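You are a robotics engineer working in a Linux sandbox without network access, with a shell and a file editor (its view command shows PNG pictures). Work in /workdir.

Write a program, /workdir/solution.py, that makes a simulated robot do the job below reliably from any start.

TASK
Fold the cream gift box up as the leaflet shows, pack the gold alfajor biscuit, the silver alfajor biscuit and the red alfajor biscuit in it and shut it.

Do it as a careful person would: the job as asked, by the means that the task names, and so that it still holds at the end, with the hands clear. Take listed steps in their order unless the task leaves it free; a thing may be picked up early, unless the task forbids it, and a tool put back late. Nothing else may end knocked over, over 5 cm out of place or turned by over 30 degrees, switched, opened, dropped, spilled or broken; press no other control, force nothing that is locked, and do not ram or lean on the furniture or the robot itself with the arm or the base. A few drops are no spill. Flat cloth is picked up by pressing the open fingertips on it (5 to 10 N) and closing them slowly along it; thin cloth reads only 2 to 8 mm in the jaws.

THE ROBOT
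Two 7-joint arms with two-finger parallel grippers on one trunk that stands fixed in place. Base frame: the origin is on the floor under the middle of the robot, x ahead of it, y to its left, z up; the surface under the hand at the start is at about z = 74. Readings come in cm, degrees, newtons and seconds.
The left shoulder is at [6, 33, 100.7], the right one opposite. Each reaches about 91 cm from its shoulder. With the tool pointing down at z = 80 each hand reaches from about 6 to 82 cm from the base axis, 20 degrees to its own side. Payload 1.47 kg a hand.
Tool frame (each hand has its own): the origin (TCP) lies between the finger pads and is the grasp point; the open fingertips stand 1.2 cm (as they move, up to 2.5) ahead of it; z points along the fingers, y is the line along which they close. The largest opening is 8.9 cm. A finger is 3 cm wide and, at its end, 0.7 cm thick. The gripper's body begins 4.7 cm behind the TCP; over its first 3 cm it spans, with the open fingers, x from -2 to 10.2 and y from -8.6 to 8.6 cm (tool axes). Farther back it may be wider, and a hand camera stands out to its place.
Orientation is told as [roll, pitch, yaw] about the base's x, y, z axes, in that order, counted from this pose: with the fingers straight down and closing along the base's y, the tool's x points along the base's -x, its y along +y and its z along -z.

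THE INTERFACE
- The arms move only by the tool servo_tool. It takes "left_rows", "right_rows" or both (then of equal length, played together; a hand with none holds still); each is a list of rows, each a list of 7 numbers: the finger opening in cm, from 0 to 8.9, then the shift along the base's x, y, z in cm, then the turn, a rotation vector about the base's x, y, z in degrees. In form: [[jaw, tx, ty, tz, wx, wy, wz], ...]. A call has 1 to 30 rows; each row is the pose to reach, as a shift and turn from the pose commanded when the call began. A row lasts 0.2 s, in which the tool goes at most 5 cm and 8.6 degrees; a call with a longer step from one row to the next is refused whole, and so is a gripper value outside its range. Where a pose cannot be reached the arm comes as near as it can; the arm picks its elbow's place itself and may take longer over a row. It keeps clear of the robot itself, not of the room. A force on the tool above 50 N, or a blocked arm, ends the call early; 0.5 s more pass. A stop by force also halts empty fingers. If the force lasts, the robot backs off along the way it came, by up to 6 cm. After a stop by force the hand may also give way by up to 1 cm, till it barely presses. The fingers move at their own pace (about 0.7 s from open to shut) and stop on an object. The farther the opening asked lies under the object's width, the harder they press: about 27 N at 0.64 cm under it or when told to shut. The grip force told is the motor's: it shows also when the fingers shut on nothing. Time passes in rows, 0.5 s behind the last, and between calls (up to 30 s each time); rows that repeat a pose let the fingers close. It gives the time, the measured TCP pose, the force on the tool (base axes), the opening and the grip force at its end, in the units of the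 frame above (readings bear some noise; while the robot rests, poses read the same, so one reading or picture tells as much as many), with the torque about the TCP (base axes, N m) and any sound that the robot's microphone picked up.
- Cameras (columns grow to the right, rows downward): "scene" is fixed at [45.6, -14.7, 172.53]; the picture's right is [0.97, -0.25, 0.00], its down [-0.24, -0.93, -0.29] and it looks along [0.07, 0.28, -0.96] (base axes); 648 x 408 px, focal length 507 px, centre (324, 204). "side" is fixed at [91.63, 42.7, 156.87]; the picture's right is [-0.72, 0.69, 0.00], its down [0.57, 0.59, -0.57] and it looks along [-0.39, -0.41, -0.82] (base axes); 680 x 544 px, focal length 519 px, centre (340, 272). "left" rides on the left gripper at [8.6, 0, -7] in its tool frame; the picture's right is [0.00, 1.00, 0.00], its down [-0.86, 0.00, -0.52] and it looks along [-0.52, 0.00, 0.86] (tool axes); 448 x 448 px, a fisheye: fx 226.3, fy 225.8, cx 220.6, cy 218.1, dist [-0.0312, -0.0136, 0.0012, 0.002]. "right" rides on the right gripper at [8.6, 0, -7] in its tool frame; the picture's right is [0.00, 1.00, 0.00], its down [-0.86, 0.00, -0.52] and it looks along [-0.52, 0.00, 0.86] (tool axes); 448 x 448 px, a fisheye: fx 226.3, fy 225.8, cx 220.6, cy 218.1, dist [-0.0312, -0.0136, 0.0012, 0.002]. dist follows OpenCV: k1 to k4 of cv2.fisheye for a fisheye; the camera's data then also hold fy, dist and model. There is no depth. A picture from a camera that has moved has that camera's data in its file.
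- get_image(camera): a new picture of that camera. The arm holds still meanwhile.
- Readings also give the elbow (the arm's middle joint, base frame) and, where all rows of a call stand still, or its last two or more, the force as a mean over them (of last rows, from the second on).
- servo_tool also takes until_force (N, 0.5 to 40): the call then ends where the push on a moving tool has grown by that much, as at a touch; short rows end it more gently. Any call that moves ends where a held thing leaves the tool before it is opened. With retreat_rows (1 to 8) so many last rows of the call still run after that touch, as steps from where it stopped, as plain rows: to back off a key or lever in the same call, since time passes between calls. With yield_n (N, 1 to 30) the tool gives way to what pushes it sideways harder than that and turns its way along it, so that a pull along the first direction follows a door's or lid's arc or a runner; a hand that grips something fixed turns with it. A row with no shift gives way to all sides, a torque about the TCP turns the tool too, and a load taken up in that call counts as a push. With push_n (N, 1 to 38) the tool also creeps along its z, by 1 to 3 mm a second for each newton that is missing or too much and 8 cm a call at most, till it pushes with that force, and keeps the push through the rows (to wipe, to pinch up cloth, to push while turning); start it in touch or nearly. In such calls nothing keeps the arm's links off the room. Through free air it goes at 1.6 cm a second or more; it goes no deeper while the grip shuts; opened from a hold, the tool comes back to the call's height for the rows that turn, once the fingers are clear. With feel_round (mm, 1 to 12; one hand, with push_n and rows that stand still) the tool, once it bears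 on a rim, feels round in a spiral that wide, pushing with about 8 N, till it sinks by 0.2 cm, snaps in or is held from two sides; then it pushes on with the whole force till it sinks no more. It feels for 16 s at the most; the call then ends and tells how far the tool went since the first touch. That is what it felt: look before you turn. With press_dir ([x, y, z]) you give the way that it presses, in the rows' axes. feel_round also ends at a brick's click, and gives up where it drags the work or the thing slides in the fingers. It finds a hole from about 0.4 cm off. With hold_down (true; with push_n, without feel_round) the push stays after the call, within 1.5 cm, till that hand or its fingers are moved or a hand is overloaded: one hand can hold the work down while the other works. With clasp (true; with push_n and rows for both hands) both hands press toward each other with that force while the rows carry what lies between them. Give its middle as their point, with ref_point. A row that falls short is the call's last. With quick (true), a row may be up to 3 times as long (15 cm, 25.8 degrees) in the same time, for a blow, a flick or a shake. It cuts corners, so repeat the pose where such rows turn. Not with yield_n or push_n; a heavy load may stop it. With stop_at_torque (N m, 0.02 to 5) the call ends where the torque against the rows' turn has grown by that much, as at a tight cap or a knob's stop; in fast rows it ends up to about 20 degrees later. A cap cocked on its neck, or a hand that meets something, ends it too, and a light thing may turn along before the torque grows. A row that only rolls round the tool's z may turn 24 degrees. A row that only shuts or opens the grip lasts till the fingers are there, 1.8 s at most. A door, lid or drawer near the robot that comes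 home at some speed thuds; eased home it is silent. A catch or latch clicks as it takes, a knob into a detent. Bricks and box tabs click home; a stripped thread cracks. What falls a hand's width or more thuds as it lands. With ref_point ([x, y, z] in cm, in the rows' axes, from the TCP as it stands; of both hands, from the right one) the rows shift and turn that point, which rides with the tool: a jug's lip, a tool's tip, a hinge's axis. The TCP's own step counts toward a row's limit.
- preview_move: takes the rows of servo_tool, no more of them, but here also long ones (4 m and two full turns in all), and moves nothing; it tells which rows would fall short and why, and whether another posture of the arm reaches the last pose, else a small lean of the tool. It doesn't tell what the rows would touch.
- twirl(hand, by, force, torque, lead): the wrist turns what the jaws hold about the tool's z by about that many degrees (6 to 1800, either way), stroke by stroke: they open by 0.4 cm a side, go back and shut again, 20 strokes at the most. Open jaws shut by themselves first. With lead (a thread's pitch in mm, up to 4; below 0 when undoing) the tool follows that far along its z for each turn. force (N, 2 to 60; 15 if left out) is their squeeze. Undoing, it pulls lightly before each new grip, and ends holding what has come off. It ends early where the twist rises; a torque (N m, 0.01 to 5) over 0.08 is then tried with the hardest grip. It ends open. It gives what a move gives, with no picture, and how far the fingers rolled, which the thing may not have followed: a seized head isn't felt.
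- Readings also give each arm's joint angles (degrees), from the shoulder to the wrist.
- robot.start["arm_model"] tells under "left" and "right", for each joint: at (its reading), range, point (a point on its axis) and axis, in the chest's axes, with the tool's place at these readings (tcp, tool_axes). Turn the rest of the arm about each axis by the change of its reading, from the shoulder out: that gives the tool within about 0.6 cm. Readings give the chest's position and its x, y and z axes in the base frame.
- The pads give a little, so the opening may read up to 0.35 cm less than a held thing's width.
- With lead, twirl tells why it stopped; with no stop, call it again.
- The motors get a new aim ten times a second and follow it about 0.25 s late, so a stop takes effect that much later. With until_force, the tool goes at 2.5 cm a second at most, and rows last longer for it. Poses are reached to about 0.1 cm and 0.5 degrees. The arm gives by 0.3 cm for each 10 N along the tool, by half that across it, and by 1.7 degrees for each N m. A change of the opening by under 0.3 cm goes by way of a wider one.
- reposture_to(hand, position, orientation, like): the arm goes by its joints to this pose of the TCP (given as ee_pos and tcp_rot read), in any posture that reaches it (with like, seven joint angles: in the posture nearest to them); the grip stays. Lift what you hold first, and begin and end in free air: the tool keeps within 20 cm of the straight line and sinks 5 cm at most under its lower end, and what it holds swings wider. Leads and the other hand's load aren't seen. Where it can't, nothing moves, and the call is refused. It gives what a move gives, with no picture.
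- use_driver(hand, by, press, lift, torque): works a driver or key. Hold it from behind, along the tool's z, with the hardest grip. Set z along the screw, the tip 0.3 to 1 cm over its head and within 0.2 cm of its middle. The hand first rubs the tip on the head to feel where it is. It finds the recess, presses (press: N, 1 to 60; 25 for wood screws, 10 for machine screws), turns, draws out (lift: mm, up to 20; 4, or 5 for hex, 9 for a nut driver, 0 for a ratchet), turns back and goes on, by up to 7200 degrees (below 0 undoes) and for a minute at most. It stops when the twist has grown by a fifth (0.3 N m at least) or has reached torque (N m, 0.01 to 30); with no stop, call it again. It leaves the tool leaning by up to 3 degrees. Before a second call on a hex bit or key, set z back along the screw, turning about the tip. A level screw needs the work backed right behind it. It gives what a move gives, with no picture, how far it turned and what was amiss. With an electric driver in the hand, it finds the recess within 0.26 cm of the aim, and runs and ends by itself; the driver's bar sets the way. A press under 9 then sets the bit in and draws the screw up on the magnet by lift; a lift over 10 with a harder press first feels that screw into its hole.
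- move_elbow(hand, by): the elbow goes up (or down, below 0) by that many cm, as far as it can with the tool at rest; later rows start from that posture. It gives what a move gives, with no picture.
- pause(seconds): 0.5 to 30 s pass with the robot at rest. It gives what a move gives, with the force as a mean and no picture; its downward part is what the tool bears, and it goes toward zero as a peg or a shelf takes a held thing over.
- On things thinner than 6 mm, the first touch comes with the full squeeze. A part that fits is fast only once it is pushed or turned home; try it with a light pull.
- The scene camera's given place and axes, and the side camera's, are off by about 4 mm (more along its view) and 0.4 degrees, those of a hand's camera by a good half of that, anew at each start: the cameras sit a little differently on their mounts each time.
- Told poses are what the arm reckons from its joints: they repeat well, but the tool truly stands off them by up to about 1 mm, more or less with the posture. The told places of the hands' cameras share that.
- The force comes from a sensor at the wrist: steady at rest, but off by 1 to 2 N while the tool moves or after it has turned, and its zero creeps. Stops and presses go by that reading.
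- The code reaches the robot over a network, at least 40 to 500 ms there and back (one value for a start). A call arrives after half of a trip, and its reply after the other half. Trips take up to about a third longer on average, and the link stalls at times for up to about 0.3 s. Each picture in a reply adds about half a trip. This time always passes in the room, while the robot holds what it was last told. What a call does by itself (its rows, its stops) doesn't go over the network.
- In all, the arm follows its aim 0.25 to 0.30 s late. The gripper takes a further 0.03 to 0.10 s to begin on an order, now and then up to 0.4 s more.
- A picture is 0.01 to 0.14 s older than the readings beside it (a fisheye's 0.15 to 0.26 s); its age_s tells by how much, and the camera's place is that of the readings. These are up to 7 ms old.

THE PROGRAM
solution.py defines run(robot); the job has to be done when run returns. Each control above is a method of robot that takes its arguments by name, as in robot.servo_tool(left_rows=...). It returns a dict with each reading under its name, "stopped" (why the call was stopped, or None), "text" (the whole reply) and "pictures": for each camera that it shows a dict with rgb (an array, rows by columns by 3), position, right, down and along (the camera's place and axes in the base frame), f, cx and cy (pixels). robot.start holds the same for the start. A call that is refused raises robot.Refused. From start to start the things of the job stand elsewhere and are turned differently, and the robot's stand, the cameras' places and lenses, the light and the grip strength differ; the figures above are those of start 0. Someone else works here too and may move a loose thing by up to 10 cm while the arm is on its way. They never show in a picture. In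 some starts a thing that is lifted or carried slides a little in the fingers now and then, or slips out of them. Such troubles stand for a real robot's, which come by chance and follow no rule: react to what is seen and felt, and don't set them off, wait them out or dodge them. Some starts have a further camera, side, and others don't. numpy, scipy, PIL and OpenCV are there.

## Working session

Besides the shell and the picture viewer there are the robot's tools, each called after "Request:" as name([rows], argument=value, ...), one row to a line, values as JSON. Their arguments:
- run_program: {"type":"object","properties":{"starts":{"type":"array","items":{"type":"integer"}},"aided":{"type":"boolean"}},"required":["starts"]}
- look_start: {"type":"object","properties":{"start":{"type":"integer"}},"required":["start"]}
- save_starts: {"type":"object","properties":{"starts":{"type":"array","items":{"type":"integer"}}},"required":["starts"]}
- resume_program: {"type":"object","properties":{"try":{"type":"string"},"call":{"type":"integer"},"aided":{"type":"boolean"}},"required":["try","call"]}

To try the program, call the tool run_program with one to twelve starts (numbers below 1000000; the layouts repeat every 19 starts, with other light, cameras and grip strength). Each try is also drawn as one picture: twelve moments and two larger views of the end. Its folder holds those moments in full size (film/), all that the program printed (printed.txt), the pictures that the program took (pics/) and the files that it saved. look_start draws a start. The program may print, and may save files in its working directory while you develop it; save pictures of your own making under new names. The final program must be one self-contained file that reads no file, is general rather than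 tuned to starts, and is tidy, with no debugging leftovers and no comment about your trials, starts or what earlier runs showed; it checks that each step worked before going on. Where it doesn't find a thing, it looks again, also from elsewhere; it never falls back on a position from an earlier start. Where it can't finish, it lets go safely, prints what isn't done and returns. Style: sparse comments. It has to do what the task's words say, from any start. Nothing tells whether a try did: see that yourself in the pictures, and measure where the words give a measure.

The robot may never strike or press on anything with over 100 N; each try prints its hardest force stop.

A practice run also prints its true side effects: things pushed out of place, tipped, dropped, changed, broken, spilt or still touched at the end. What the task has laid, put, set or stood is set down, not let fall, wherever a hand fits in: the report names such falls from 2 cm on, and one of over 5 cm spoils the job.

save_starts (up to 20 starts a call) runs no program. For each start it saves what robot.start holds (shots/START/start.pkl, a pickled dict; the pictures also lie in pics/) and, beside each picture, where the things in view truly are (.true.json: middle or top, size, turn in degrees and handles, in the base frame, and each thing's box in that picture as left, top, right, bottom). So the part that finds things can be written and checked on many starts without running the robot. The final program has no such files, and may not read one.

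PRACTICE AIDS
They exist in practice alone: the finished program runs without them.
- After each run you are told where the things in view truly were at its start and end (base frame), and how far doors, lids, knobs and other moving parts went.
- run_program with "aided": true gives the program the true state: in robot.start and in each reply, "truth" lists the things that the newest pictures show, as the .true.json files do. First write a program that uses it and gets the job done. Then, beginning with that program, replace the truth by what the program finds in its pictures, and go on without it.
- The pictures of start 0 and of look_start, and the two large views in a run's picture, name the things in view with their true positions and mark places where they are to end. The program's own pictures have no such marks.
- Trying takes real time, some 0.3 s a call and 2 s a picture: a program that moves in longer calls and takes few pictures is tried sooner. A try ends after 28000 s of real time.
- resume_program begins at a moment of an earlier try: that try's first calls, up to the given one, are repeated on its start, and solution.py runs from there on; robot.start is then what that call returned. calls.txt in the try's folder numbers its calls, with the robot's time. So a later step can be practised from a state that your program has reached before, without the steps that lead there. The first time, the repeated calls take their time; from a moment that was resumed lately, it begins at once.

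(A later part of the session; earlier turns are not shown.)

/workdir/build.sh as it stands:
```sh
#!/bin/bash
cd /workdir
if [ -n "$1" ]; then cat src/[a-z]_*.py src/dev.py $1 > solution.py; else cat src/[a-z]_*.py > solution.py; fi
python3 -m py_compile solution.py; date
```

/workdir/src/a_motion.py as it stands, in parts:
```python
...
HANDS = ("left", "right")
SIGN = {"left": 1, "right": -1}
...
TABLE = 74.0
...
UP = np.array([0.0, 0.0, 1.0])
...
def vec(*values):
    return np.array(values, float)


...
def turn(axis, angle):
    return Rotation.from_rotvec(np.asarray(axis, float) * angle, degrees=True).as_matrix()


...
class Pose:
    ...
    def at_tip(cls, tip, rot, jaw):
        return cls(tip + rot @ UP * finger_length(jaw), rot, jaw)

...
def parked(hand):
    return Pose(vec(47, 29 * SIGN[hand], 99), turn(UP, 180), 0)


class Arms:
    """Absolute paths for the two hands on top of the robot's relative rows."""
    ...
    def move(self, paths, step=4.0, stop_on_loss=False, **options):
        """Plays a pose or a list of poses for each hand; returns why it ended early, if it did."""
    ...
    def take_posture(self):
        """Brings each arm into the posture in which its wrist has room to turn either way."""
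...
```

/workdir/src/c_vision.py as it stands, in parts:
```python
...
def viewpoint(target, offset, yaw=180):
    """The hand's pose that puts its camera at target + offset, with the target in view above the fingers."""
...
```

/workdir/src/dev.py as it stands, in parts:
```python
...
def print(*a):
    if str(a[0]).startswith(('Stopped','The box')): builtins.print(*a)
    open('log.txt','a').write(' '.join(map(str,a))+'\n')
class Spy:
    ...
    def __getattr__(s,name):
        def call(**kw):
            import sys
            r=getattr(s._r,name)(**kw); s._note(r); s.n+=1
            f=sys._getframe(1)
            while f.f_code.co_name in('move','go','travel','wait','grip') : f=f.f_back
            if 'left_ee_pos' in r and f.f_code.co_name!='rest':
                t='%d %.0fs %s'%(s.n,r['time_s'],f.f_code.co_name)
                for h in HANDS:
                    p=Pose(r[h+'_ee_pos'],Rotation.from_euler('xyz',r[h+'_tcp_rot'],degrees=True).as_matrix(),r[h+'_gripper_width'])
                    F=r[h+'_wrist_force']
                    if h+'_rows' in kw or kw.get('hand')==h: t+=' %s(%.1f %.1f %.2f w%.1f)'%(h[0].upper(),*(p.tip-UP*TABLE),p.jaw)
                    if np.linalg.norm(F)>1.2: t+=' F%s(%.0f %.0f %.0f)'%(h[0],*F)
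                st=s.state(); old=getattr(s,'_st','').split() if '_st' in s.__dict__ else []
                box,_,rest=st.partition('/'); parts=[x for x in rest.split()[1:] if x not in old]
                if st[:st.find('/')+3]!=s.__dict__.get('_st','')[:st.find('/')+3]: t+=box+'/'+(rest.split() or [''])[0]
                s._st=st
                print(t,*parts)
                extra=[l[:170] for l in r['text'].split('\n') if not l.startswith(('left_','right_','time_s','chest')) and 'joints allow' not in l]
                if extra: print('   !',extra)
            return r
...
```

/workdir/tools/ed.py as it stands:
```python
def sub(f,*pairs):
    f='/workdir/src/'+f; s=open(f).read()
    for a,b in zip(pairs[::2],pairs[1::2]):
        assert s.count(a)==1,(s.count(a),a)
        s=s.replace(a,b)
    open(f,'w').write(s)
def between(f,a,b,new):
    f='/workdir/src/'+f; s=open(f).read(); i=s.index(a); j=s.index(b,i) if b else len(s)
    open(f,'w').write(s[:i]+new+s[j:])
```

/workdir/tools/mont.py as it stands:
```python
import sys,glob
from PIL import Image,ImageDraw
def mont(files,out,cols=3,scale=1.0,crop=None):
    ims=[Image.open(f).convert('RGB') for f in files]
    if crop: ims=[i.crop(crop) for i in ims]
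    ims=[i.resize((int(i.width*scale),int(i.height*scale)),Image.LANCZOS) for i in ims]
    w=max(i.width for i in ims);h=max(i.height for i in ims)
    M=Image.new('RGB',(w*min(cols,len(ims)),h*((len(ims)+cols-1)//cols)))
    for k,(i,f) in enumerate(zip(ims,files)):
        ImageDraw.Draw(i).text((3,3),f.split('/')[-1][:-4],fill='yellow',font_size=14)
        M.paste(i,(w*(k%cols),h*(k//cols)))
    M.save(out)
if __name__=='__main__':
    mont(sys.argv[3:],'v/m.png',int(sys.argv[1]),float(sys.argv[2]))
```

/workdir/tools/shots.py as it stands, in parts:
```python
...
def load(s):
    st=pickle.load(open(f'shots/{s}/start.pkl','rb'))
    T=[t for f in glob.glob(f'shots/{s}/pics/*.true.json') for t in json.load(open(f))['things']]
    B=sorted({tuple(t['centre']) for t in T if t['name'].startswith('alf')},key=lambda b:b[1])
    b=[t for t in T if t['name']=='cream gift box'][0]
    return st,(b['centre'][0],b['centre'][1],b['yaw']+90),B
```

```bash
cd /workdir && python3 - <<'P'
exec(open('tools/ed.py').read())
sub('dev.py',"""            if 'left_ee_pos' in r and f.f_code.co_name!='rest':
""","""            if 'left_ee_pos' in r: open('joints.txt','a').write(repr([s.n,f.f_code.co_name]+[list(map(float,r[h+k])) for h in HANDS for k in ('_joint angles','_elbow','_ee_pos','_tcp_rot')])+'\\n')
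            if 'left_ee_pos' in r and f.f_code.co_name!='rest':
""")
import pickle
s=pickle.load(open('shots/1/start.pkl','rb'))
print([k for k in s])
for h in ('left','right'):
    m=s['arm_model'][h]; print(h,m)
P
ls tools exp
```

```text
['stopped', 'text', 'time_s', 'left_ee_pos', 'left_tcp_rot', 'left_wrist_force', 'left_moment', 'left_gripper_width', 'left_grasp_force', 'left_joint angles', 'left_elbow', 'right_ee_pos', 'right_tcp_rot', 'right_wrist_force', 'right_moment', 'right_gripper_width', 'right_grasp_force', 'right_joint angles', 'right_elbow', 'chest position', 'chest axes', 'pictures', 'arm_model']
left {'at': [-53.09, -15.0, 43.23, 122.21, 10.96, 69.19, 165.2], 'range': [[-175.0, 175.0], [-116.0, 118.0], [-175.0, 175.0], [-3.0, 181.0], [-175.0, 175.0], [-95.0, 178.0], [-175.0, 175.0]], 'point': [[6.0, 33.0, 0.0], [6.0, 33.0, 0.0], [1.44, 26.94, 28.3], [6.54, 27.73, 29.29], [40.49, 35.16, 24.24], [40.49, 35.16, 24.24], [47.84, 37.09, 14.54]], 'axis': [[0.0, 0.0, -1.0], [-0.7995, 0.6006, 0.0], [0.1555, 0.207, -0.9659], [-0.1851, 0.9666, 0.1773], [-0.9039, -0.2383, 0.3552], [-0.2551, 0.9669, -0.0004], [-0.0002, 0.0003, 1.0]], 'slides': [False, False, False, False, False, False, False], 'tcp': [47.84, 37.09, -0.44], 'tool_axes': [[-1.0, 0.0005, -0.0002], [0.0005, 1.0, -0.0003], [0.0002, -0.0003, -1.0]]}
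right {'at': [26.54, -1.72, 5.53, 112.93, 0.17, 68.79, -148.0], 'range': [[-175.0, 175.0], [-116.0, 118.0], [-175.0, 175.0], [-3.0, 181.0], [-175.0, 175.0], [-95.0, 178.0], [-175.0, 175.0]], 'point': [[6.0, -33.0, 0.0], [6.0, -33.0, 0.0], [5.21, -33.39, 29.29], [9.66, -30.61, 29.44], [39.1, -12.18, 24.27], [39.1, -12.18, 24.27], [45.55, -8.15, 14.57]], 'axis': [[0.0, 0.0, 1.0], [-0.4467, 0.8947, 0.0], [-0.0268, -0.0134, 0.9996], [-0.5309, 0.8474, -0.0029], [0.7905, 0.494, -0.3619], [-0.53, 0.848, -0.0001], [0.0, -0.0002, -1.0]], 'slides': [False, False, False, False, False, False, False], 'tcp': [45.55, -8.16, -0.41], 'tool_axes': [[-1.0, 0.0, 0.0], [0.0, 1.0, -0.0002], [0.0, -0.0002, -1.0]]}
exp:
base.py
cfg.py
d_fold_old.py
e1.py
e10.py
e11.py
e12.py
e13.py
e14.py
e15.py
e16.py
e17.py
e18.py
e19.py
e2.py
e20.py
e21.py
e3.py
e30.py
e31.py
e32.py
e33.py
e4.py
e5.py
e6.py
e7.py
e8.py
e9.py
lib1.py
src_030

tools:
L
cam.py
dev.sh
ed.py
fits.py
geom0.py
last.sh
mont.py
shots.py
sum.py
sum.sh
t1.py
t2.py
t3.py
```

```bash
cd /workdir && cat > exp/e34.py <<'P'
def run(robot):
    import builtins
    r=robot.start
    def show(t,r):
        builtins.print(t,*[(r[h+'_joint angles'],r[h+'_elbow']) for h in HANDS],r['right_ee_pos'],r['right_tcp_rot'],[l[:200] for l in r['text'].split('\n') if not l.startswith(('left_','right_','time_s','chest'))])
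    show('start',r)
    for by in (5,-5,-5):
        try: show('elbow %d'%by,robot.move_elbow(hand='right',by=by))
        except robot.Refused as e: builtins.print('refused',e)
P
./build.sh exp/e34.py
```

```text
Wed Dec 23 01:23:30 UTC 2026
```

Request:
resume_program(try="037_start1", call=218)

```text
start 1: the program ran to its end; ended at 385 s after 3 calls; force stops 0; side effects: none; picture: runs/038_start1/film.png
truly, at the start (base frame, cm): cream gift box middle [54.9, 6.3, 74.1], turned -85.0 degrees; alfajor biscuit middle [46.9, 32.6, 74.9], turned 12.0 degrees; cream gift box inside top [55.1, 6.3, 74.3], turned -85.0 degrees; alfajor biscuit middle [65.0, -20.3, 74.9], turned 164.0 degrees; alfajor biscuit middle [77.6, 38.7, 74.9], turned -9.0 degrees; cream gift box right front ear middle [48.0, -6.6, 74.1], turned to -0.0 degrees (shut 90.0, open 0.0); cream gift box right side middle [56.0, -6.0, 74.1], turned to 0.0 degrees (shut 90.0, open 0.0); cream gift box wall top middle [44.7, 5.4, 74.1], turned to -0.0 degrees (shut 90.0, open 0.0); cream gift box inner wall middle [42.2, 5.2, 74.1], turned to -0.0 degrees (shut 90.0, open 0.0); cream gift box front wall middle [47.1, 5.6, 74.1], turned to -0.0 degrees (shut 90.0, open 0.0); cream gift box right back ear middle [63.7, -5.3, 74.1], turned to 0.0 degrees (shut 90.0, open 0.0); cream gift box left front ear middle [45.9, 17.9, 74.1], turned to -0.0 degrees (shut 90.0, open 0.0); cream gift box left side middle [53.9, 18.6, 74.1], turned to 0.0 degrees (shut 90.0, open 0.0); cream gift box left back ear middle [61.6, 19.2, 74.1], turned to 0.0 degrees (shut 90.0, open 0.0); cream gift box back wall middle [62.7, 7.0, 74.1], turned to -0.0 degrees (shut 90.0, open 0.0);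 cream gift box right lid wing middle [71.2, -3.6, 74.1], turned to 0.0 degrees (shut 90.0, open 0.0)
truly, at the end (base frame, cm): cream gift box middle [54.2, -3.2, 74.1], turned 0.0 degrees; alfajor biscuit middle [46.9, 32.6, 74.9], turned 12.0 degrees; cream gift box inside top [54.2, -3.0, 74.3], turned 0.0 degrees; alfajor biscuit middle [66.8, -27.6, 74.9], turned 164.0 degrees; alfajor biscuit middle [77.6, 38.7, 74.9], turned -9.0 degrees; cream gift box back wall middle [54.2, 4.7, 74.4], turned to 5.8 degrees (shut 90.0, open 0.0); cream gift box lid middle [54.2, 11.9, 75.1], turned to 0.1 degrees (shut 90.0, open 0.0); cream gift box wall top middle [54.2, -8.5, 78.5], turned to 87.5 degrees (shut 90.0, open 0.0); cream gift box left back ear middle [46.5, 2.5, 76.3], turned to 81.6 degrees (shut 90.0, open 0.0); cream gift box right back ear middle [62.0, 2.4, 76.3], turned to 83.3 degrees (shut 90.0, open 0.0); cream gift box inner wall middle [54.2, -8.1, 76.4], turned to 91.6 degrees (shut 90.0, open 0.0); cream gift box front wall middle [54.2, -8.8, 76.3], turned to 89.3 degrees (shut 90.0, open 0.0); cream gift box lid flap middle [54.3, 18.7, 75.8], turned to -0.0 degrees (shut 90.0, open 0.0); cream gift box right front ear middle [61.7, -8.5, 76.3], turned to 89.5 degrees (shut 90.0, open 0.0); cream gift box left lid wing middle [43.0, 12.2, 75.2], turned to 0.3 degrees (shut 90.0, open 0.0); cream gift box left front ear middle [46.7, -8.5, 76.3], turned to 89.5 degrees (shut 90.0, open 0.0)
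truly, parts that move: cream gift box right front ear turns from 90 (shut) to 0 (open) degrees: -0 at the start, -9.2 to 149.1 on the way, 89.5 at the end; cream gift box right side turns from 90 (shut) to 0 (open) degrees: 0 at the start, -0.1 to 138.8 on the way, 89.1 at the end; cream gift box wall top turns from 90 (shut) to 0 (open) degrees: -0 at the start, -0.4 to 98.1 on the way, 87.5 at the end; cream gift box inner wall turns from 90 (shut) to 0 (open) degrees: -0 at the start, -1.9 to 108.4 on the way, 91.6 at the end; cream gift box front wall turns from 90 (shut) to 0 (open) degrees: -0 at the start, -0 to 91 on the way, 89.3 at the end; cream gift box right back ear turns from 90 (shut) to 0 (open) degrees: 0 at the start, -9.2 to 147.4 on the way, 83.3 at the end; cream gift box left front ear turns from 90 (shut) to 0 (open) degrees: -0 at the start, -10.2 to 145.4 on the way, 89.5 at the end; cream gift box left side turns from 90 (shut) to 0 (open) degrees: 0 at the start, 0 to 139.3 on the way, 89 at the end
start ([148.1, -39.9, -128.6, 122.0, 40.6, 26.7, -26.4], [26.27, 40.8, 121.13]) ([175.3, -73.6, -92.4, 77.6, -83.1, 118.6, 70.6], [34.49, -30.1, 108.81]) [54.4, -5.29, 86.63] [28.9, 0.4, 179.7] ['right hand out of reach, approached as far as the arm can: row 1 (row 1: joint 1 at its end (1 is at the shoulder); short by 2.1 cm and 0.0 degrees)', "left joints allow a turn about the tool's z of: [220.0, -210.0]", "right joints allow a turn about the tool's z of: [100.0, -240.0]"]
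elbow 5 ([148.1, -40.0, -128.6, 122.0, 40.6, 26.7, -26.4], [26.27, 40.8, 121.13]) ([175.3, -73.6, -92.4, 77.6, -83.1, 118.6, 70.6], [34.49, -30.1, 108.81]) [54.4, -5.29, 86.62] [28.9, 0.4, 179.7] ['right hand out of reach, approached as far as the arm can: row 1']
elbow -5 ([148.1, -40.0, -128.6, 122.0, 40.6, 26.7, -26.4], [26.27, 40.8, 121.13]) ([175.3, -77.5, -87.8, 77.6, -87.7, 122.3, 70.9], [34.92, -30.09, 107.21]) [54.4, -5.29, 86.62] [28.9, 0.4, 179.7] ['right hand out of reach, approached as far as the arm can: row 1']
elbow -5 ([148.1, -40.0, -128.6, 122.0, 40.6, 26.7, -26.4], [26.27, 40.8, 121.13]) ([175.3, -77.5, -87.8, 77.6, -87.7, 122.3, 70.9], [34.92, -30.08, 107.3]) [54.4, -5.29, 86.63] [28.9, 0.4, 179.7] ['right hand out of reach, approached as far as the arm can: row 1']
```

```bash
cd /workdir
cat > exp/e35.py <<'P'
def run(robot):
    import builtins
    global POSTURE
    arms=Arms(robot)
    def show(t):
        r=arms.reading
        builtins.print(t,*[(np.int32(r[h+'_joint angles']).tolist(),np.int32(r[h+'_elbow']).tolist()) for h in HANDS],[l[:100] for l in r['text'].split('\n') if 'reach' in l])
    for post in ([60, -25, -40, 120, -18, 78, 30],[-85,30,100,120,-25,70,30]):
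        POSTURE=post
        try: arms.take_posture()
        except Failed as e: builtins.print(e); continue
        show('posture')
        def P(h,x,y,z,lean): return Pose.at_tip(vec(x,y*SIGN[h],TABLE+z),turn((1,0,0),-lean*SIGN[h])@turn(UP,180),0)
        for k in range(2):
            arms.move({h:parked(h) for h in HANDS}); show('parked')
            arms.move({h:viewpoint(vec(54,0,TABLE),vec(0,16*SIGN[h],31)) for h in HANDS}); show('look')
            arms.move({'left':P('left',54,4.5,3,48),'right':P('right',54,8.7,4,0)}); show('hold')
            arms.move({'right':P('right',54,4,10,-42)}); show('tip')
            arms.move({'right':P('right',54,8.7,4,0)}); show('back')
        arms.move({h:parked(h) for h in HANDS}); show('parked')
P
./build.sh exp/e35.py
```

```text
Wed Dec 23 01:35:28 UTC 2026
```

Request:
run_program(starts=[1], aided=true)

```text
start 1: the program ran to its end; ended at 69 s after 29 calls; force stops 0; side effects: none; picture: runs/039_start1/film.png
truly, at the start (base frame, cm): cream gift box middle [54.9, 6.3, 74.1], turned -85.0 degrees; alfajor biscuit middle [46.9, 32.6, 74.9], turned 12.0 degrees; cream gift box inside top [55.1, 6.3, 74.3], turned -85.0 degrees; alfajor biscuit middle [65.0, -20.3, 74.9], turned 164.0 degrees; alfajor biscuit middle [77.6, 38.7, 74.9], turned -9.0 degrees; cream gift box right front ear middle [48.0, -6.6, 74.1], turned to -0.0 degrees (shut 90.0, open 0.0); cream gift box right side middle [56.0, -6.0, 74.1], turned to 0.0 degrees (shut 90.0, open 0.0); cream gift box wall top middle [44.7, 5.4, 74.1], turned to -0.0 degrees (shut 90.0, open 0.0); cream gift box inner wall middle [42.2, 5.2, 74.1], turned to -0.0 degrees (shut 90.0, open 0.0); cream gift box front wall middle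 [47.1, 5.6, 74.1], turned to -0.0 degrees (shut 90.0, open 0.0); cream gift box right back ear middle [63.7, -5.3, 74.1], turned to 0.0 degrees (shut 90.0, open 0.0); cream gift box left front ear middle [45.9, 17.9, 74.1], turned to -0.0 degrees (shut 90.0, open 0.0); cream gift box left side middle [53.9, 18.6, 74.1], turned to 0.0 degrees (shut 90.0, open 0.0); cream gift box left back ear middle [61.6, 19.2, 74.1], turned to 0.0 degrees (shut 90.0, open 0.0); cream gift box back wall middle [62.7, 7.0, 74.1], turned to -0.0 degrees (shut 90.0, open 0.0); cream gift box right lid wing middle [71.2, -3.6, 74.1], turned to 0.0 degrees (shut 90.0, open 0.0)
truly, at the end (base frame, cm): cream gift box middle [54.9, 6.3, 74.1], turned -85.0 degrees; alfajor biscuit middle [46.9, 32.6, 74.9], turned 12.0 degrees; cream gift box inside top [55.1, 6.3, 74.3], turned -85.0 degrees; alfajor biscuit middle [65.0, -20.3, 74.9], turned 164.0 degrees; alfajor biscuit middle [77.6, 38.7, 74.9], turned -9.0 degrees; cream gift box left front ear middle [45.9, 17.9, 74.1], turned to -0.0 degrees (shut 90.0, open 0.0); cream gift box left side middle [53.9, 18.6, 74.1], turned to 0.0 degrees (shut 90.0, open 0.0); cream gift box left back ear middle [61.6, 19.2, 74.1], turned to 0.0 degrees (shut 90.0, open 0.0); cream gift box right front ear middle [48.0, -6.6, 74.1], turned to -0.0 degrees (shut 90.0, open 0.0); cream gift box front wall middle [47.1, 5.6, 74.1], turned to -0.0 degrees (shut 90.0, open 0.0); cream gift box wall top middle [44.7, 5.4, 74.1], turned to -0.0 degrees (shut 90.0, open 0.0); cream gift box inner wall middle [42.2, 5.2, 74.1], turned to -0.0 degrees (shut 90.0, open 0.0); cream gift box left lid wing middle [69.3, 18.8, 74.1], turned to 0.0 degrees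 (shut 90.0, open 0.0); cream gift box right side middle [56.0, -6.0, 74.1], turned to 0.0 degrees (shut 90.0, open 0.0); cream gift box back wall middle [62.7, 7.0, 74.1], turned to -0.0 degrees (shut 90.0, open 0.0); cream gift box right back ear middle [63.7, -5.3, 74.1], turned to 0.0 degrees (shut 90.0, open 0.0)
truly, parts that move: cream gift box right front ear turns from 90 (shut) to 0 (open) degrees: -0 at the start, -0 to -0 on the way, -0 at the end; cream gift box right side turns from 90 (shut) to 0 (open) degrees: 0 at the start, 0 to 0 on the way, 0 at the end; cream gift box wall top turns from 90 (shut) to 0 (open) degrees: -0 at the start, -0 to -0 on the way, -0 at the end; cream gift box inner wall turns from 90 (shut) to 0 (open) degrees: -0 at the start, -0 to -0 on the way, -0 at the end; cream gift box front wall turns from 90 (shut) to 0 (open) degrees: -0 at the start, -0 to -0 on the way, -0 at the end; cream gift box right back ear turns from 90 (shut) to 0 (open) degrees: 0 at the start, 0 to 0 on the way, 0 at the end; cream gift box left front ear turns from 90 (shut) to 0 (open) degrees: -0 at the start, -0 to -0 on the way, -0 at the end; cream gift box left side turns from 90 (shut) to 0 (open) degrees: 0 at the start, 0 to 0 on the way, 0 at the end
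39, 129]) []
look ([69, -21, -46, 140, 6, 31, 24], [7, 41, 129]) ([69, -21, -46, 140, 6, 32, 24], [7, -41, 129]) []
hold ([142, -49, -122, 122, 22, 21, -14], [27, 44, 117]) ([68, 35, -46, 110, 33, 49, 4], [16, -15, 122]) []
tip ([142, -49, -122, 122, 22, 21, -14], [27, 44, 117]) ([71, 62, -52, 62, 9, 93, 29], [18, -8, 111]) []
back ([142, -49, -122, 122, 22, 21, -14], [27, 44, 117]) ([68, 34, -46, 110, 32, 48, 5], [16, -16, 122]) []
parked ([123, 22, -124, 125, 19, 69, -10], [5, 23, 128]) ([72, -24, -58, 124, -22, 70, 24], [7, -43, 128]) []
look ([141, 25, -125, 136, 56, 51, -10], [1, 23, 128]) ([83, -28, -59, 140, -11, 32, 36], [9, -45, 127]) []
hold ([149, -43, -128, 121, 38, 24, -26], [27, 40, 119]) ([162, -36, -130, 110, -36, 50, 50], [26, -35, 122]) []
tip ([149, -43, -128, 121, 38, 24, -26], [27, 40, 119]) ([175, -77, -91, 78, -85, 117, 72], [35, -30, 106]) ['right hand out of reach, approached as far as the arm can: row 5 (row 5: joint 1 at its end (1 is at']
back ([149, -43, -128, 121, 38, 24, -26], [27, 40, 119]) ([145, -89, -83, 105, -88, 96, 70], [33, -45, 101]) []
parked ([139, 16, -137, 125, 12, 66, -4], [4, 27, 129]) ([114, -84, -57, 118, -67, 115, 59], [21, -57, 106]) []
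posture ([-92, 29, 115, 117, -27, 77, 32], [10, 45, 127]) ([-93, 29, 115, 117, -26, 77, 31], [10, -45, 127]) []
parked ([-97, 33, 115, 124, -31, 74, 31], [8, 47, 126]) ([-97, 33, 116, 124, -30, 74, 31], [8, -47, 126]) []
look ([-89, 36, 114, 139, -25, 35, 47], [10, 48, 125]) ([-89, 36, 114, 139, -25, 35, 47], [11, -48, 125]) []
hold ([-48, 65, 65, 122, -24, 21, 19], [28, 50, 110]) ([-19, 37, 51, 110, -38, 50, 52], [26, -35, 121]) []
tip ([-48, 65, 65, 122, -24, 21, 19], [28, 50, 110]) ([28, 56, 32, 59, -50, 106, 58], [28, -17, 113]) []
back ([-48, 65, 65, 122, -24, 21, 19], [28, 50, 110]) ([-18, 37, 50, 110, -37, 50, 51], [26, -35, 122]) []
parked ([-99, 32, 117, 124, -29, 73, 30], [8, 47, 126]) ([-104, 27, 119, 124, -25, 71, 26], [7, -45, 127]) []
look ([-90, 35, 114, 139, -24, 34, 46], [10, 48, 125]) ([-95, 30, 119, 140, -14, 32, 39], [9, -46, 127]) []
hold ([-47, 65, 65, 122, -22, 20, 18], [28, 50, 110]) ([-14, 34, 45, 110, -32, 48, 48], [26, -34, 122]) []
tip ([-47, 65, 65, 122, -22, 20, 18], [28, 50, 110]) ([30, 55, 28, 60, -47, 105, 57], [27, -17, 113]) []
back ([-47, 65, 65, 122, -22, 20, 18], [28, 50, 110]) ([-13, 34, 44, 110, -31, 48, 48], [25, -34, 122]) []
parked ([-101, 30, 117, 124, -27, 72, 29], [8, 46, 127]) ([-46, -17, 47, 125, 14, 67, -6], [5, -26, 129]) []
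```

```bash
cd /workdir && tools/L 037_start9 222 252 220 | grep -v "stops so far" | head -60; tools/L 037_start9 234 238 600
```

```text
222 397s raise_front Fl(-2 2 20) Fr(-1 -2 4) RBE=82
223 399s raise_front Fl(-2 2 20) R(55.5 -9.2 4.61 w0.3) Fr(1 -2 1) FW=91 IW=-2 LFE=94 LS=80 RFE=93
224 403s raise_front Fl(-2 2 20) R(55.5 -13.4 1.75 w0.3) Fr(-2 -3 5) FW=19 IW=9 LFE=85 RFE=84 WT=76
225 410s raise_front Fl(-2 2 20) Fr(-1 -2 4) FW=18 IW=5 WT=81
226 412s raise_front Fl(-2 2 20) R(55.5 -12.0 3.69 w0.3) Fr(0 -2 0) FW=51 IW=2 WT=47
227 414s raise_front Fl(-2 2 20) R(55.5 -11.8 3.82 w4.8) FW=43 WT=46
228 417s roll_in Fl(-2 2 20) R(55.5 -17.0 4.57 w4.8) box[55.7, -3.6, 74.1] 90/0
229 421s roll_in Fl(-2 2 20) R(55.5 -13.5 5.86 w4.7) Fr(-0 -1 -1) FW=55
230 424s roll_in Fl(-2 2 20) R(55.5 -10.5 5.83 w4.7) Fr(-0 -1 -1) FW=72 IW=2 WT=55
231 426s roll_in Fl(-2 1 19) R(55.6 -8.5 4.72 w4.8) Fr(-0 -1 2) FW=84 IW=5 LFE=94 LS=81 RFE=97 RS=79 WT=66
232 428s roll_in Fl(-1 1 19) R(55.6 -7.6 3.49 w4.8) Fr(-0 -0 3) FW=91 IW=8 LFE=104 LS=86 RFE=108 RS=85 WT=76
233 429s roll_in Fl(-2 1 19) R(55.6 -7.5 2.83 w4.2) Fr(-3 -2 7) IW=11 LFE=99 LS=90 RFE=102 RS=91 WT=90
234 431s roll_in Fl(-0 2 3) R(55.6 -7.6 2.23 w3.2) Fr(0 -1 -1) box[55.7, -3.4, 74.2] 90/0 IW=26 LFE=94 LS=92 RFE=94 RS=92 WT=99
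   ! ['stopped in row 3 (right hand): the held thing left the tool; the commanded pose is now the measured one']
235 432s roll_in L(55.8 -1.3 0.45 w0.0) Fl(-2 4 22) R(55.7 -7.7 2.00 w3.0) Fr(-2 -3 9) box[55.7, -3.3, 74.1] 90/0 IW=33 LFE=93 RFE=93
236 434s roll_in Fl(-2 4 22) R(55.7 -8.1 1.69 w2.1) Fr(-3 -2 10) IW=55 LFE=92 RFE=92
237 436s roll_in Fl(-0 1 2) R(55.6 -7.9 1.46 w3.5) Fr(-1 -1 2) FW=88 IW=46 LFE=90 LS=91 RFE=90 RS=91 WT=97
## FAILED a move ended early (stopped in row 2 (right hand): the force on the tool passed its limit at 50 N (the readings are from after the stop) (hand on the other arm); the commanded pose is now the measured one)
238 437s let_go L(56.1 -0.9 0.57 w1.5) Fl(-2 8 6) R(55.7 -8.4 1.45 w4.8) Fr(1 -7 -1) LS=90 RS=90 WT=96
239 439s let_go L(55.8 2.4 7.07 w1.5) R(55.5 -8.1 9.59 w5.0) box[55.6, -2.5, 74.1] 89/0 FW=51 IW=28 LFE=85 LS=82 RFE=85 RS=82 WT=56
240 442s let_go L(47.0 28.9 22.38 w0.0) R(47.0 -29.0 22.39 w0.0)
241 445s pair L(49.4 11.3 21.08 w0.0) R(49.4 -9.9 21.17 w0.0)
== 244 fit q0.96 err(0.09 0.07 0.2) x=55.7 y=-2.4 angle=89.2 front wall=45.6/51 wall top=45.6/56 inner wall=74.8/28 left side=86.3/82 right side=82.4
  b red [74.62 32.13] [ 0.32 -0.17]
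245 451s approach L(55.8 -0.2 1.30 w0.0) R(55.6 -12.2 11.91 w0.0) RBE=82 RS=82
  bare 0.000
249 455s bear_down L(55.7 -0.2 0.46 w0.0) Fl(-4 2 17) RFE=84
250 456s press L(55.8 -0.2 0.45 w0.0) Fl(-5 4 22)
251 458s roll_in Fl(-5 2 21) R(55.5 -16.0 4.56 w4.8)
252 462s roll_in Fl(-4 2 21) R(55.5 -12.4 5.83 w4.8)
234 431s roll_in Fl(-0 2 3) R(55.6 -7.6 2.23 w3.2) Fr(0 -1 -1) box[55.7, -3.4, 74.2] 90/0 IW=26 LFE=94 LS=92 RFE=94 RS=92 WT=99
   ! ['stopped in row 3 (right hand): the held thing left the tool; the commanded pose is now the measured one']
235 432s roll_in L(55.8 -1.3 0.45 w0.0) Fl(-2 4 22) R(55.7 -7.7 2.00 w3.0) Fr(-2 -3 9) box[55.7, -3.3, 74.1] 90/0 IW=33 LFE=93 RFE=93
236 434s roll_in Fl(-2 4 22) R(55.7 -8.1 1.69 w2.1) Fr(-3 -2 10) IW=55 LFE=92 RFE=92
237 436s roll_in Fl(-0 1 2) R(55.6 -7.9 1.46 w3.5) Fr(-1 -1 2) FW=88 IW=46 LFE=90 LS=91 RFE=90 RS=91 WT=97
   ! ['stops so far: 1, the hardest at 50 N', 'stopped in row 2 (right hand): the force on the tool passed its limit at 50 N (the readings are from after the stop) (hand on the other arm); the commanded pose is now th']
## FAILED a move ended early (stopped in row 2 (right hand): the force on the tool passed its limit at 50 N (the readings are from after the stop) (hand on the other arm); the commanded pose is now the measured one)
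238 437s let_go L(56.1 -0.9 0.57 w1.5) Fl(-2 8 6) R(55.7 -8.4 1.45 w4.8) Fr(1 -7 -1) LS=90 RS=90 WT=96
   ! ['stops so far: 1, the hardest at 50 N']
```

```bash
cd /workdir && tools/L 037_start4 320 375 200; echo; tools/L 037_start7 330 365 200
```

```text
320 651s pair L(54.3 11.5 21.21 w0.0) R(54.3 -9.6 21.13 w0.0) Fr(-1 -0 1) RLW=95 RS=89
== 323 fit q0.94 err(0.12 -0.13 -0.4) x=56.2 y=0.8 angle=-0.4 tipped=-0.1/0 back wall=42.9
## 323 step 7 packing the biscuits
  b red [67.35 37.62] [ 0.15 -0.38]
324 658s fetch L(60.3 29.4 8.07 w8.0) R(47.1 -29.0 22.48 w0.0) Fr(-1 -1 0) BW=43 LF=54
  b gold [59.79 29.31] [-0.11  0.01]
327 660s fetch L(59.8 29.2 6.08 w8.0) Fr(-1 -0 0)
328 663s fetch L(59.8 29.2 1.06 w8.0) Fr(-1 -1 0) RFE=90
329 665s fetch L(59.8 29.2 0.39 w5.2) Fr(-1 -1 0)
330 667s fetch L(58.4 23.5 2.93 w4.9) Fr(-1 -1 0) LF=54 RBE=85
   ! ['stopped in row 8 (left hand): the held thing left the tool; the commanded pose is now the measured one']
331 669s fetch L(58.4 23.8 3.16 w6.2) Fr(-1 -1 0)
332 670s fetch L(58.4 23.7 7.64 w6.2) Fr(-1 -1 1) RS=89
## hunt gold
335 676s pair L(49.8 22.0 24.82 w0.0) R(49.8 -22.0 24.89 w0.0) Fr(-1 -0 0) RBE=85 RFE=90 RLW=95
  b gold [59.91 29.11] [ 0.11 -0.19]
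339 680s pair L(54.2 11.4 21.18 w0.0) R(54.3 -9.9 21.28 w0.0) Fr(-1 -0 1)
== 342 fit q0.96 err(0.14 -0.12 -0.4) x=56.2 y=0.8 angle=-0.4
  b red [67.36 37.68] [ 0.16 -0.32]
343 686s fetch L(59.9 29.2 8.11 w8.0) R(47.0 -29.0 22.52 w0.0) Fr(-1 -1 0) BW=43 LF=54
  b gold [59.69 29.34] [-0.11  0.04]
346 689s fetch L(59.7 29.4 6.09 w8.0) Fr(-1 -1 0)
347 692s fetch L(59.7 29.4 1.05 w8.0) Fr(-1 -1 0) RFE=90
348 694s fetch L(59.7 29.4 0.37 w5.1) Fr(-1 -1 0)
349 699s fetch L(56.5 0.8 3.13 w5.1) Fr(-1 -0 0) RBE=85
350 702s fetch L(56.6 0.8 0.65 w5.1) Fr(-1 -1 0)
351 703s fetch L(56.5 0.8 0.84 w6.2) Fr(-1 -0 1)
352 706s fetch L(56.5 0.9 7.70 w6.2) Fr(-1 -0 0)
  b gold [56.22  0.78] [-0.48 -0.02]
355 710s pair L(54.3 11.4 21.18 w0.0) R(54.3 -9.8 21.24 w0.0) Fr(-1 -0 1) LLW=95 RLW=95
== 358 fit q0.95 err(0.09 -0.12 -0.4) x=56.2 y=0.8 angle=-0.4
  b gold [56.69  0.43] [-0.01 -0.37]
359 717s fetch L(67.3 37.6 7.97 w8.0) R(47.0 -29.0 22.50 w0.0) Fr(-1 -1 0) LF=54
  b red [67.24 37.98] [ 0.04 -0.02]
362 719s fetch L(67.3 37.9 6.06 w8.0) Fr(-1 -0 0) FW=89
363 722s fetch L(67.2 38.0 0.97 w8.0) Fr(-1 -1 0) BW=43
364 724s fetch L(67.2 38.1 0.31 w5.2) Fr(-1 -1 0)
365 729s fetch L(56.5 10.4 5.22 w4.9) Fr(-1 -1 0) FW=89 IW=91
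   ! ['stopped in row 22 (left hand): the held thing left the tool; the commanded pose is now the measured one']
366 731s fetch L(56.6 10.6 5.45 w6.2) Fr(-1 -0 0)
367 732s fetch L(56.6 10.6 7.77 w6.2) Fr(-1 -1 0) LF=54
  b red [56.63 15.89] [ 0.13 -0.11]
370 738s pair L(54.3 11.3 21.23 w0.0) R(54.2 -9.8 21.27 w0.0) Fr(-1 -0 1) RBE=85 RLW=95 RS=89
== 373 fit q0.91 err(0.08 -0.11 -0.4) x=56.2 y=0.8 angle=-0.4
  b gold [56.69  0.41] [-0.01 -0.39]
  b red [56.58 15.84] [ 0.08 -0.16]
374 744s fetch L(56.6 15.8 8.10 w8.0) R(47.0 -28.9 22.55 w0.0) Fr(-1 -0 0) BW=43 LF=54
  b red [56.58 15.82] [ 0.08 -0.18]

332 667s fetch L(50.1 20.9 6.09 w8.0)
333 670s fetch L(50.1 21.0 1.02 w8.0)
334 672s fetch L(50.2 21.0 0.32 w5.0)
335 676s fetch L(50.0 0.9 3.10 w5.0) RBE=85 RS=89
336 679s fetch L(50.0 1.0 0.60 w5.0)
337 680s fetch L(50.0 1.0 0.82 w6.1)
338 682s fetch L(50.0 0.9 7.75 w6.1)
## hunt red
341 687s pair L(49.8 21.9 24.87 w0.0) R(49.8 -22.0 24.84 w0.0) LLW=94 LF=55 RLW=95
  b red [42.59 14.71] [-0.01  0.11]
345 692s pair L(47.8 11.5 21.27 w0.0) R(47.8 -9.6 21.22 w0.0) FW=89 IW=90
== 348 fit q0.93 err(0.07 0.16 -0.2) x=49.7 y=1.0 angle=-0.2
  b red [42.62 14.87] [0.02 0.27]
349 698s fetch L(42.7 14.8 8.07 w8.0) R(47.0 -29.0 22.49 w0.0) BW=42
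  b red [42.6 14.6] [ 0. -0.]
352 701s fetch L(42.6 14.5 6.08 w8.0) Fl(-0 0 1)
353 704s fetch L(42.6 14.6 1.04 w8.0)
354 706s fetch L(42.6 14.6 0.37 w5.2)
355 708s fetch L(49.6 20.9 1.53 w4.9) LF=55
356 709s fetch L(49.6 21.0 1.52 w4.9)
   ! ['stopped in row 1 (left hand): the held thing left the tool; the commanded pose is now the measured one']
357 710s fetch L(49.6 20.9 0.92 w5.0) R(47.0 -29.0 22.49 w0.0)
   ! ["stopped in row 5 (left hand): the force on the tool changed by as much as was asked; the commanded pose now lies on the row's line, as far along as the tool got"]
358 712s fetch L(49.5 21.0 1.13 w6.1)
359 714s fetch L(49.5 21.0 7.70 w6.1)
  b red [49.45 19.18] [-0.05 -0.12]
362 720s fetch L(49.4 19.3 8.02 w8.0) R(47.0 -29.0 22.49 w0.0)
  b red [49.36 19.43] [-0.14  0.13]
365 723s fetch L(49.2 19.5 5.99 w8.0)
```

```bash
cd /workdir && tools/L 037_start7 416 440 200; grep -c . runs/037_start7/log.txt; ls runs/037_start7/pics | tail -22 | tr '\n' ' '
```

```text
418 818s fetch L(46.9 29.1 22.52 w0.0) R(49.5 -20.0 8.05 w8.0)
  b silver [ 49.37 -20.16] [ 0.07 -0.06]
421 821s fetch R(49.3 -20.2 6.04 w8.0)
422 824s fetch R(49.4 -20.3 1.06 w8.0) LFE=90
423 825s fetch R(49.4 -20.2 0.33 w5.1)
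424 829s fetch R(50.0 -4.9 3.07 w5.1) LBE=86
425 832s fetch R(50.0 -4.9 0.63 w5.1)
426 833s fetch R(50.0 -4.9 0.83 w6.1)
427 835s fetch R(49.9 -4.9 7.72 w6.1)
## hunt silver
430 841s pair L(49.7 22.1 24.83 w0.0) R(49.7 -22.0 24.80 w0.0) LLW=94 LS=90 LF=55
  b silver [50.04 -4.47] [0.14 0.33]
434 845s pair L(47.7 11.6 21.23 w0.0) R(47.8 -9.7 21.23 w0.0) FW=89 IW=90
== 437 fit q0.97 err(0.06 0.18 -0.2) x=49.7 y=1.0 angle=-0.2
  b gold [49.83  6.89] [-0.07 -0.11]
  b silver [49.99 -4.52] [0.09 0.28]
  b red [50.08  0.81] [-0.02 -0.19]
## 437 step 8 shutting the lid
  b gold [49.83  6.9 ] [-0.07 -0.1 ]
  b silver [49.95 -4.52] [0.05 0.28]
  b red [50.1   0.81] [ 0.   -0.19]
  b gold [49.83  6.9 ] [-0.07 -0.1 ]
  b silver [49.99 -4.52] [0.09 0.28]
  b red [50.1  0.8] [-0.  -0.2]
438 851s approach L(49.6 11.2 7.42 w4.0) R(47.1 -29.0 22.55 w0.0) BW=42 LF=55
  bare 0.003
451
486_right.json 486_right.png 489_left.json 489_left.png 490_right.json 490_right.png 493_left.json 493_left.png 494_right.json 494_right.png 503_left.json 503_left.png 504_right.json 504_right.png 507_left.json 507_left.png 508_right.json 508_right.png 528_left.json 528_left.png 529_right.json 529_right.png 
```

```bash
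cd /workdir && python3 tools/mont.py 2 1.2 runs/037_start7/pics/429_right.png runs/037_start7/pics/437_right.png
```

```text
Traceback (most recent call last):
  File "/workdir/tools/mont.py", line 14, in <module>
    mont(sys.argv[3:],'v/m.png',int(sys.argv[1]),float(sys.argv[2]))
    ~~~~^^^^^^^^^^^^^^^^^^^^^^^^^^^^^^^^^^^^^^^^^^^^^^^^^^^^^^^^^^^^
  File "/workdir/tools/mont.py", line 4, in mont
    ims=[Image.open(f).convert('RGB') for f in files]
         ~~~~~~~~~~^^^
FileNotFoundError: [Errno 2] No such file or directory: 'runs/037_start7/pics/429_right.png'
```

View /workdir/v/m.png

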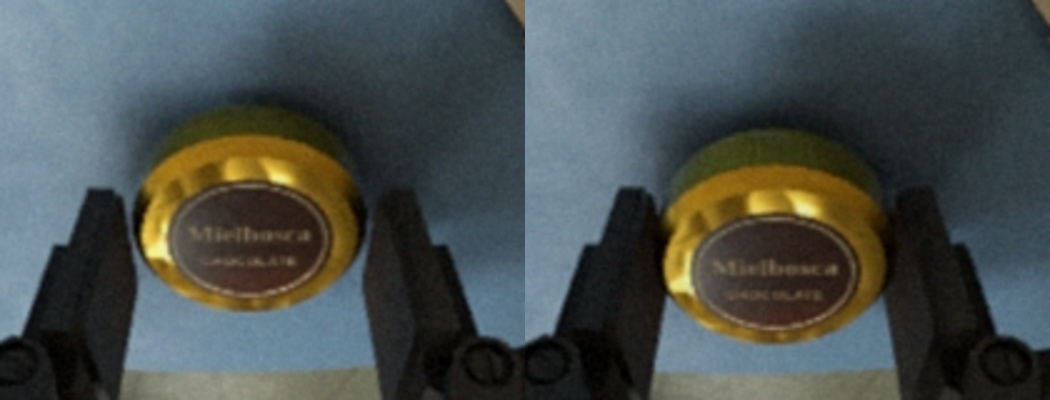

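```bash
cd /workdir && ls runs/037_start7/pics | grep png | tail -22 | tr '\n' ' '; grep -n get_image runs/037_start7/calls.txt | tail -22 | cut -d' ' -f1 | cut -d: -f2 | tr '\n' ' '
```

```text
439_left.png 440_right.png 443_left.png 453_left.png 456_left.png 457_right.png 460_right.png 469_right.png 472_right.png 482_right.png 485_left.png 486_right.png 489_left.png 490_right.png 493_left.png 494_right.png 503_left.png 504_right.png 507_left.png 508_right.png 528_left.png 529_right.png 388 389 392 401 404 405 408 417 420 429 432 433 436 437 440 441 449 450 453 454 473 474 
```

```bash
cd /workdir && python3 tools/mont.py 2 1.2 runs/037_start7/pics/482_right.png runs/037_start7/pics/490_right.png
```

```text
(no output)
```

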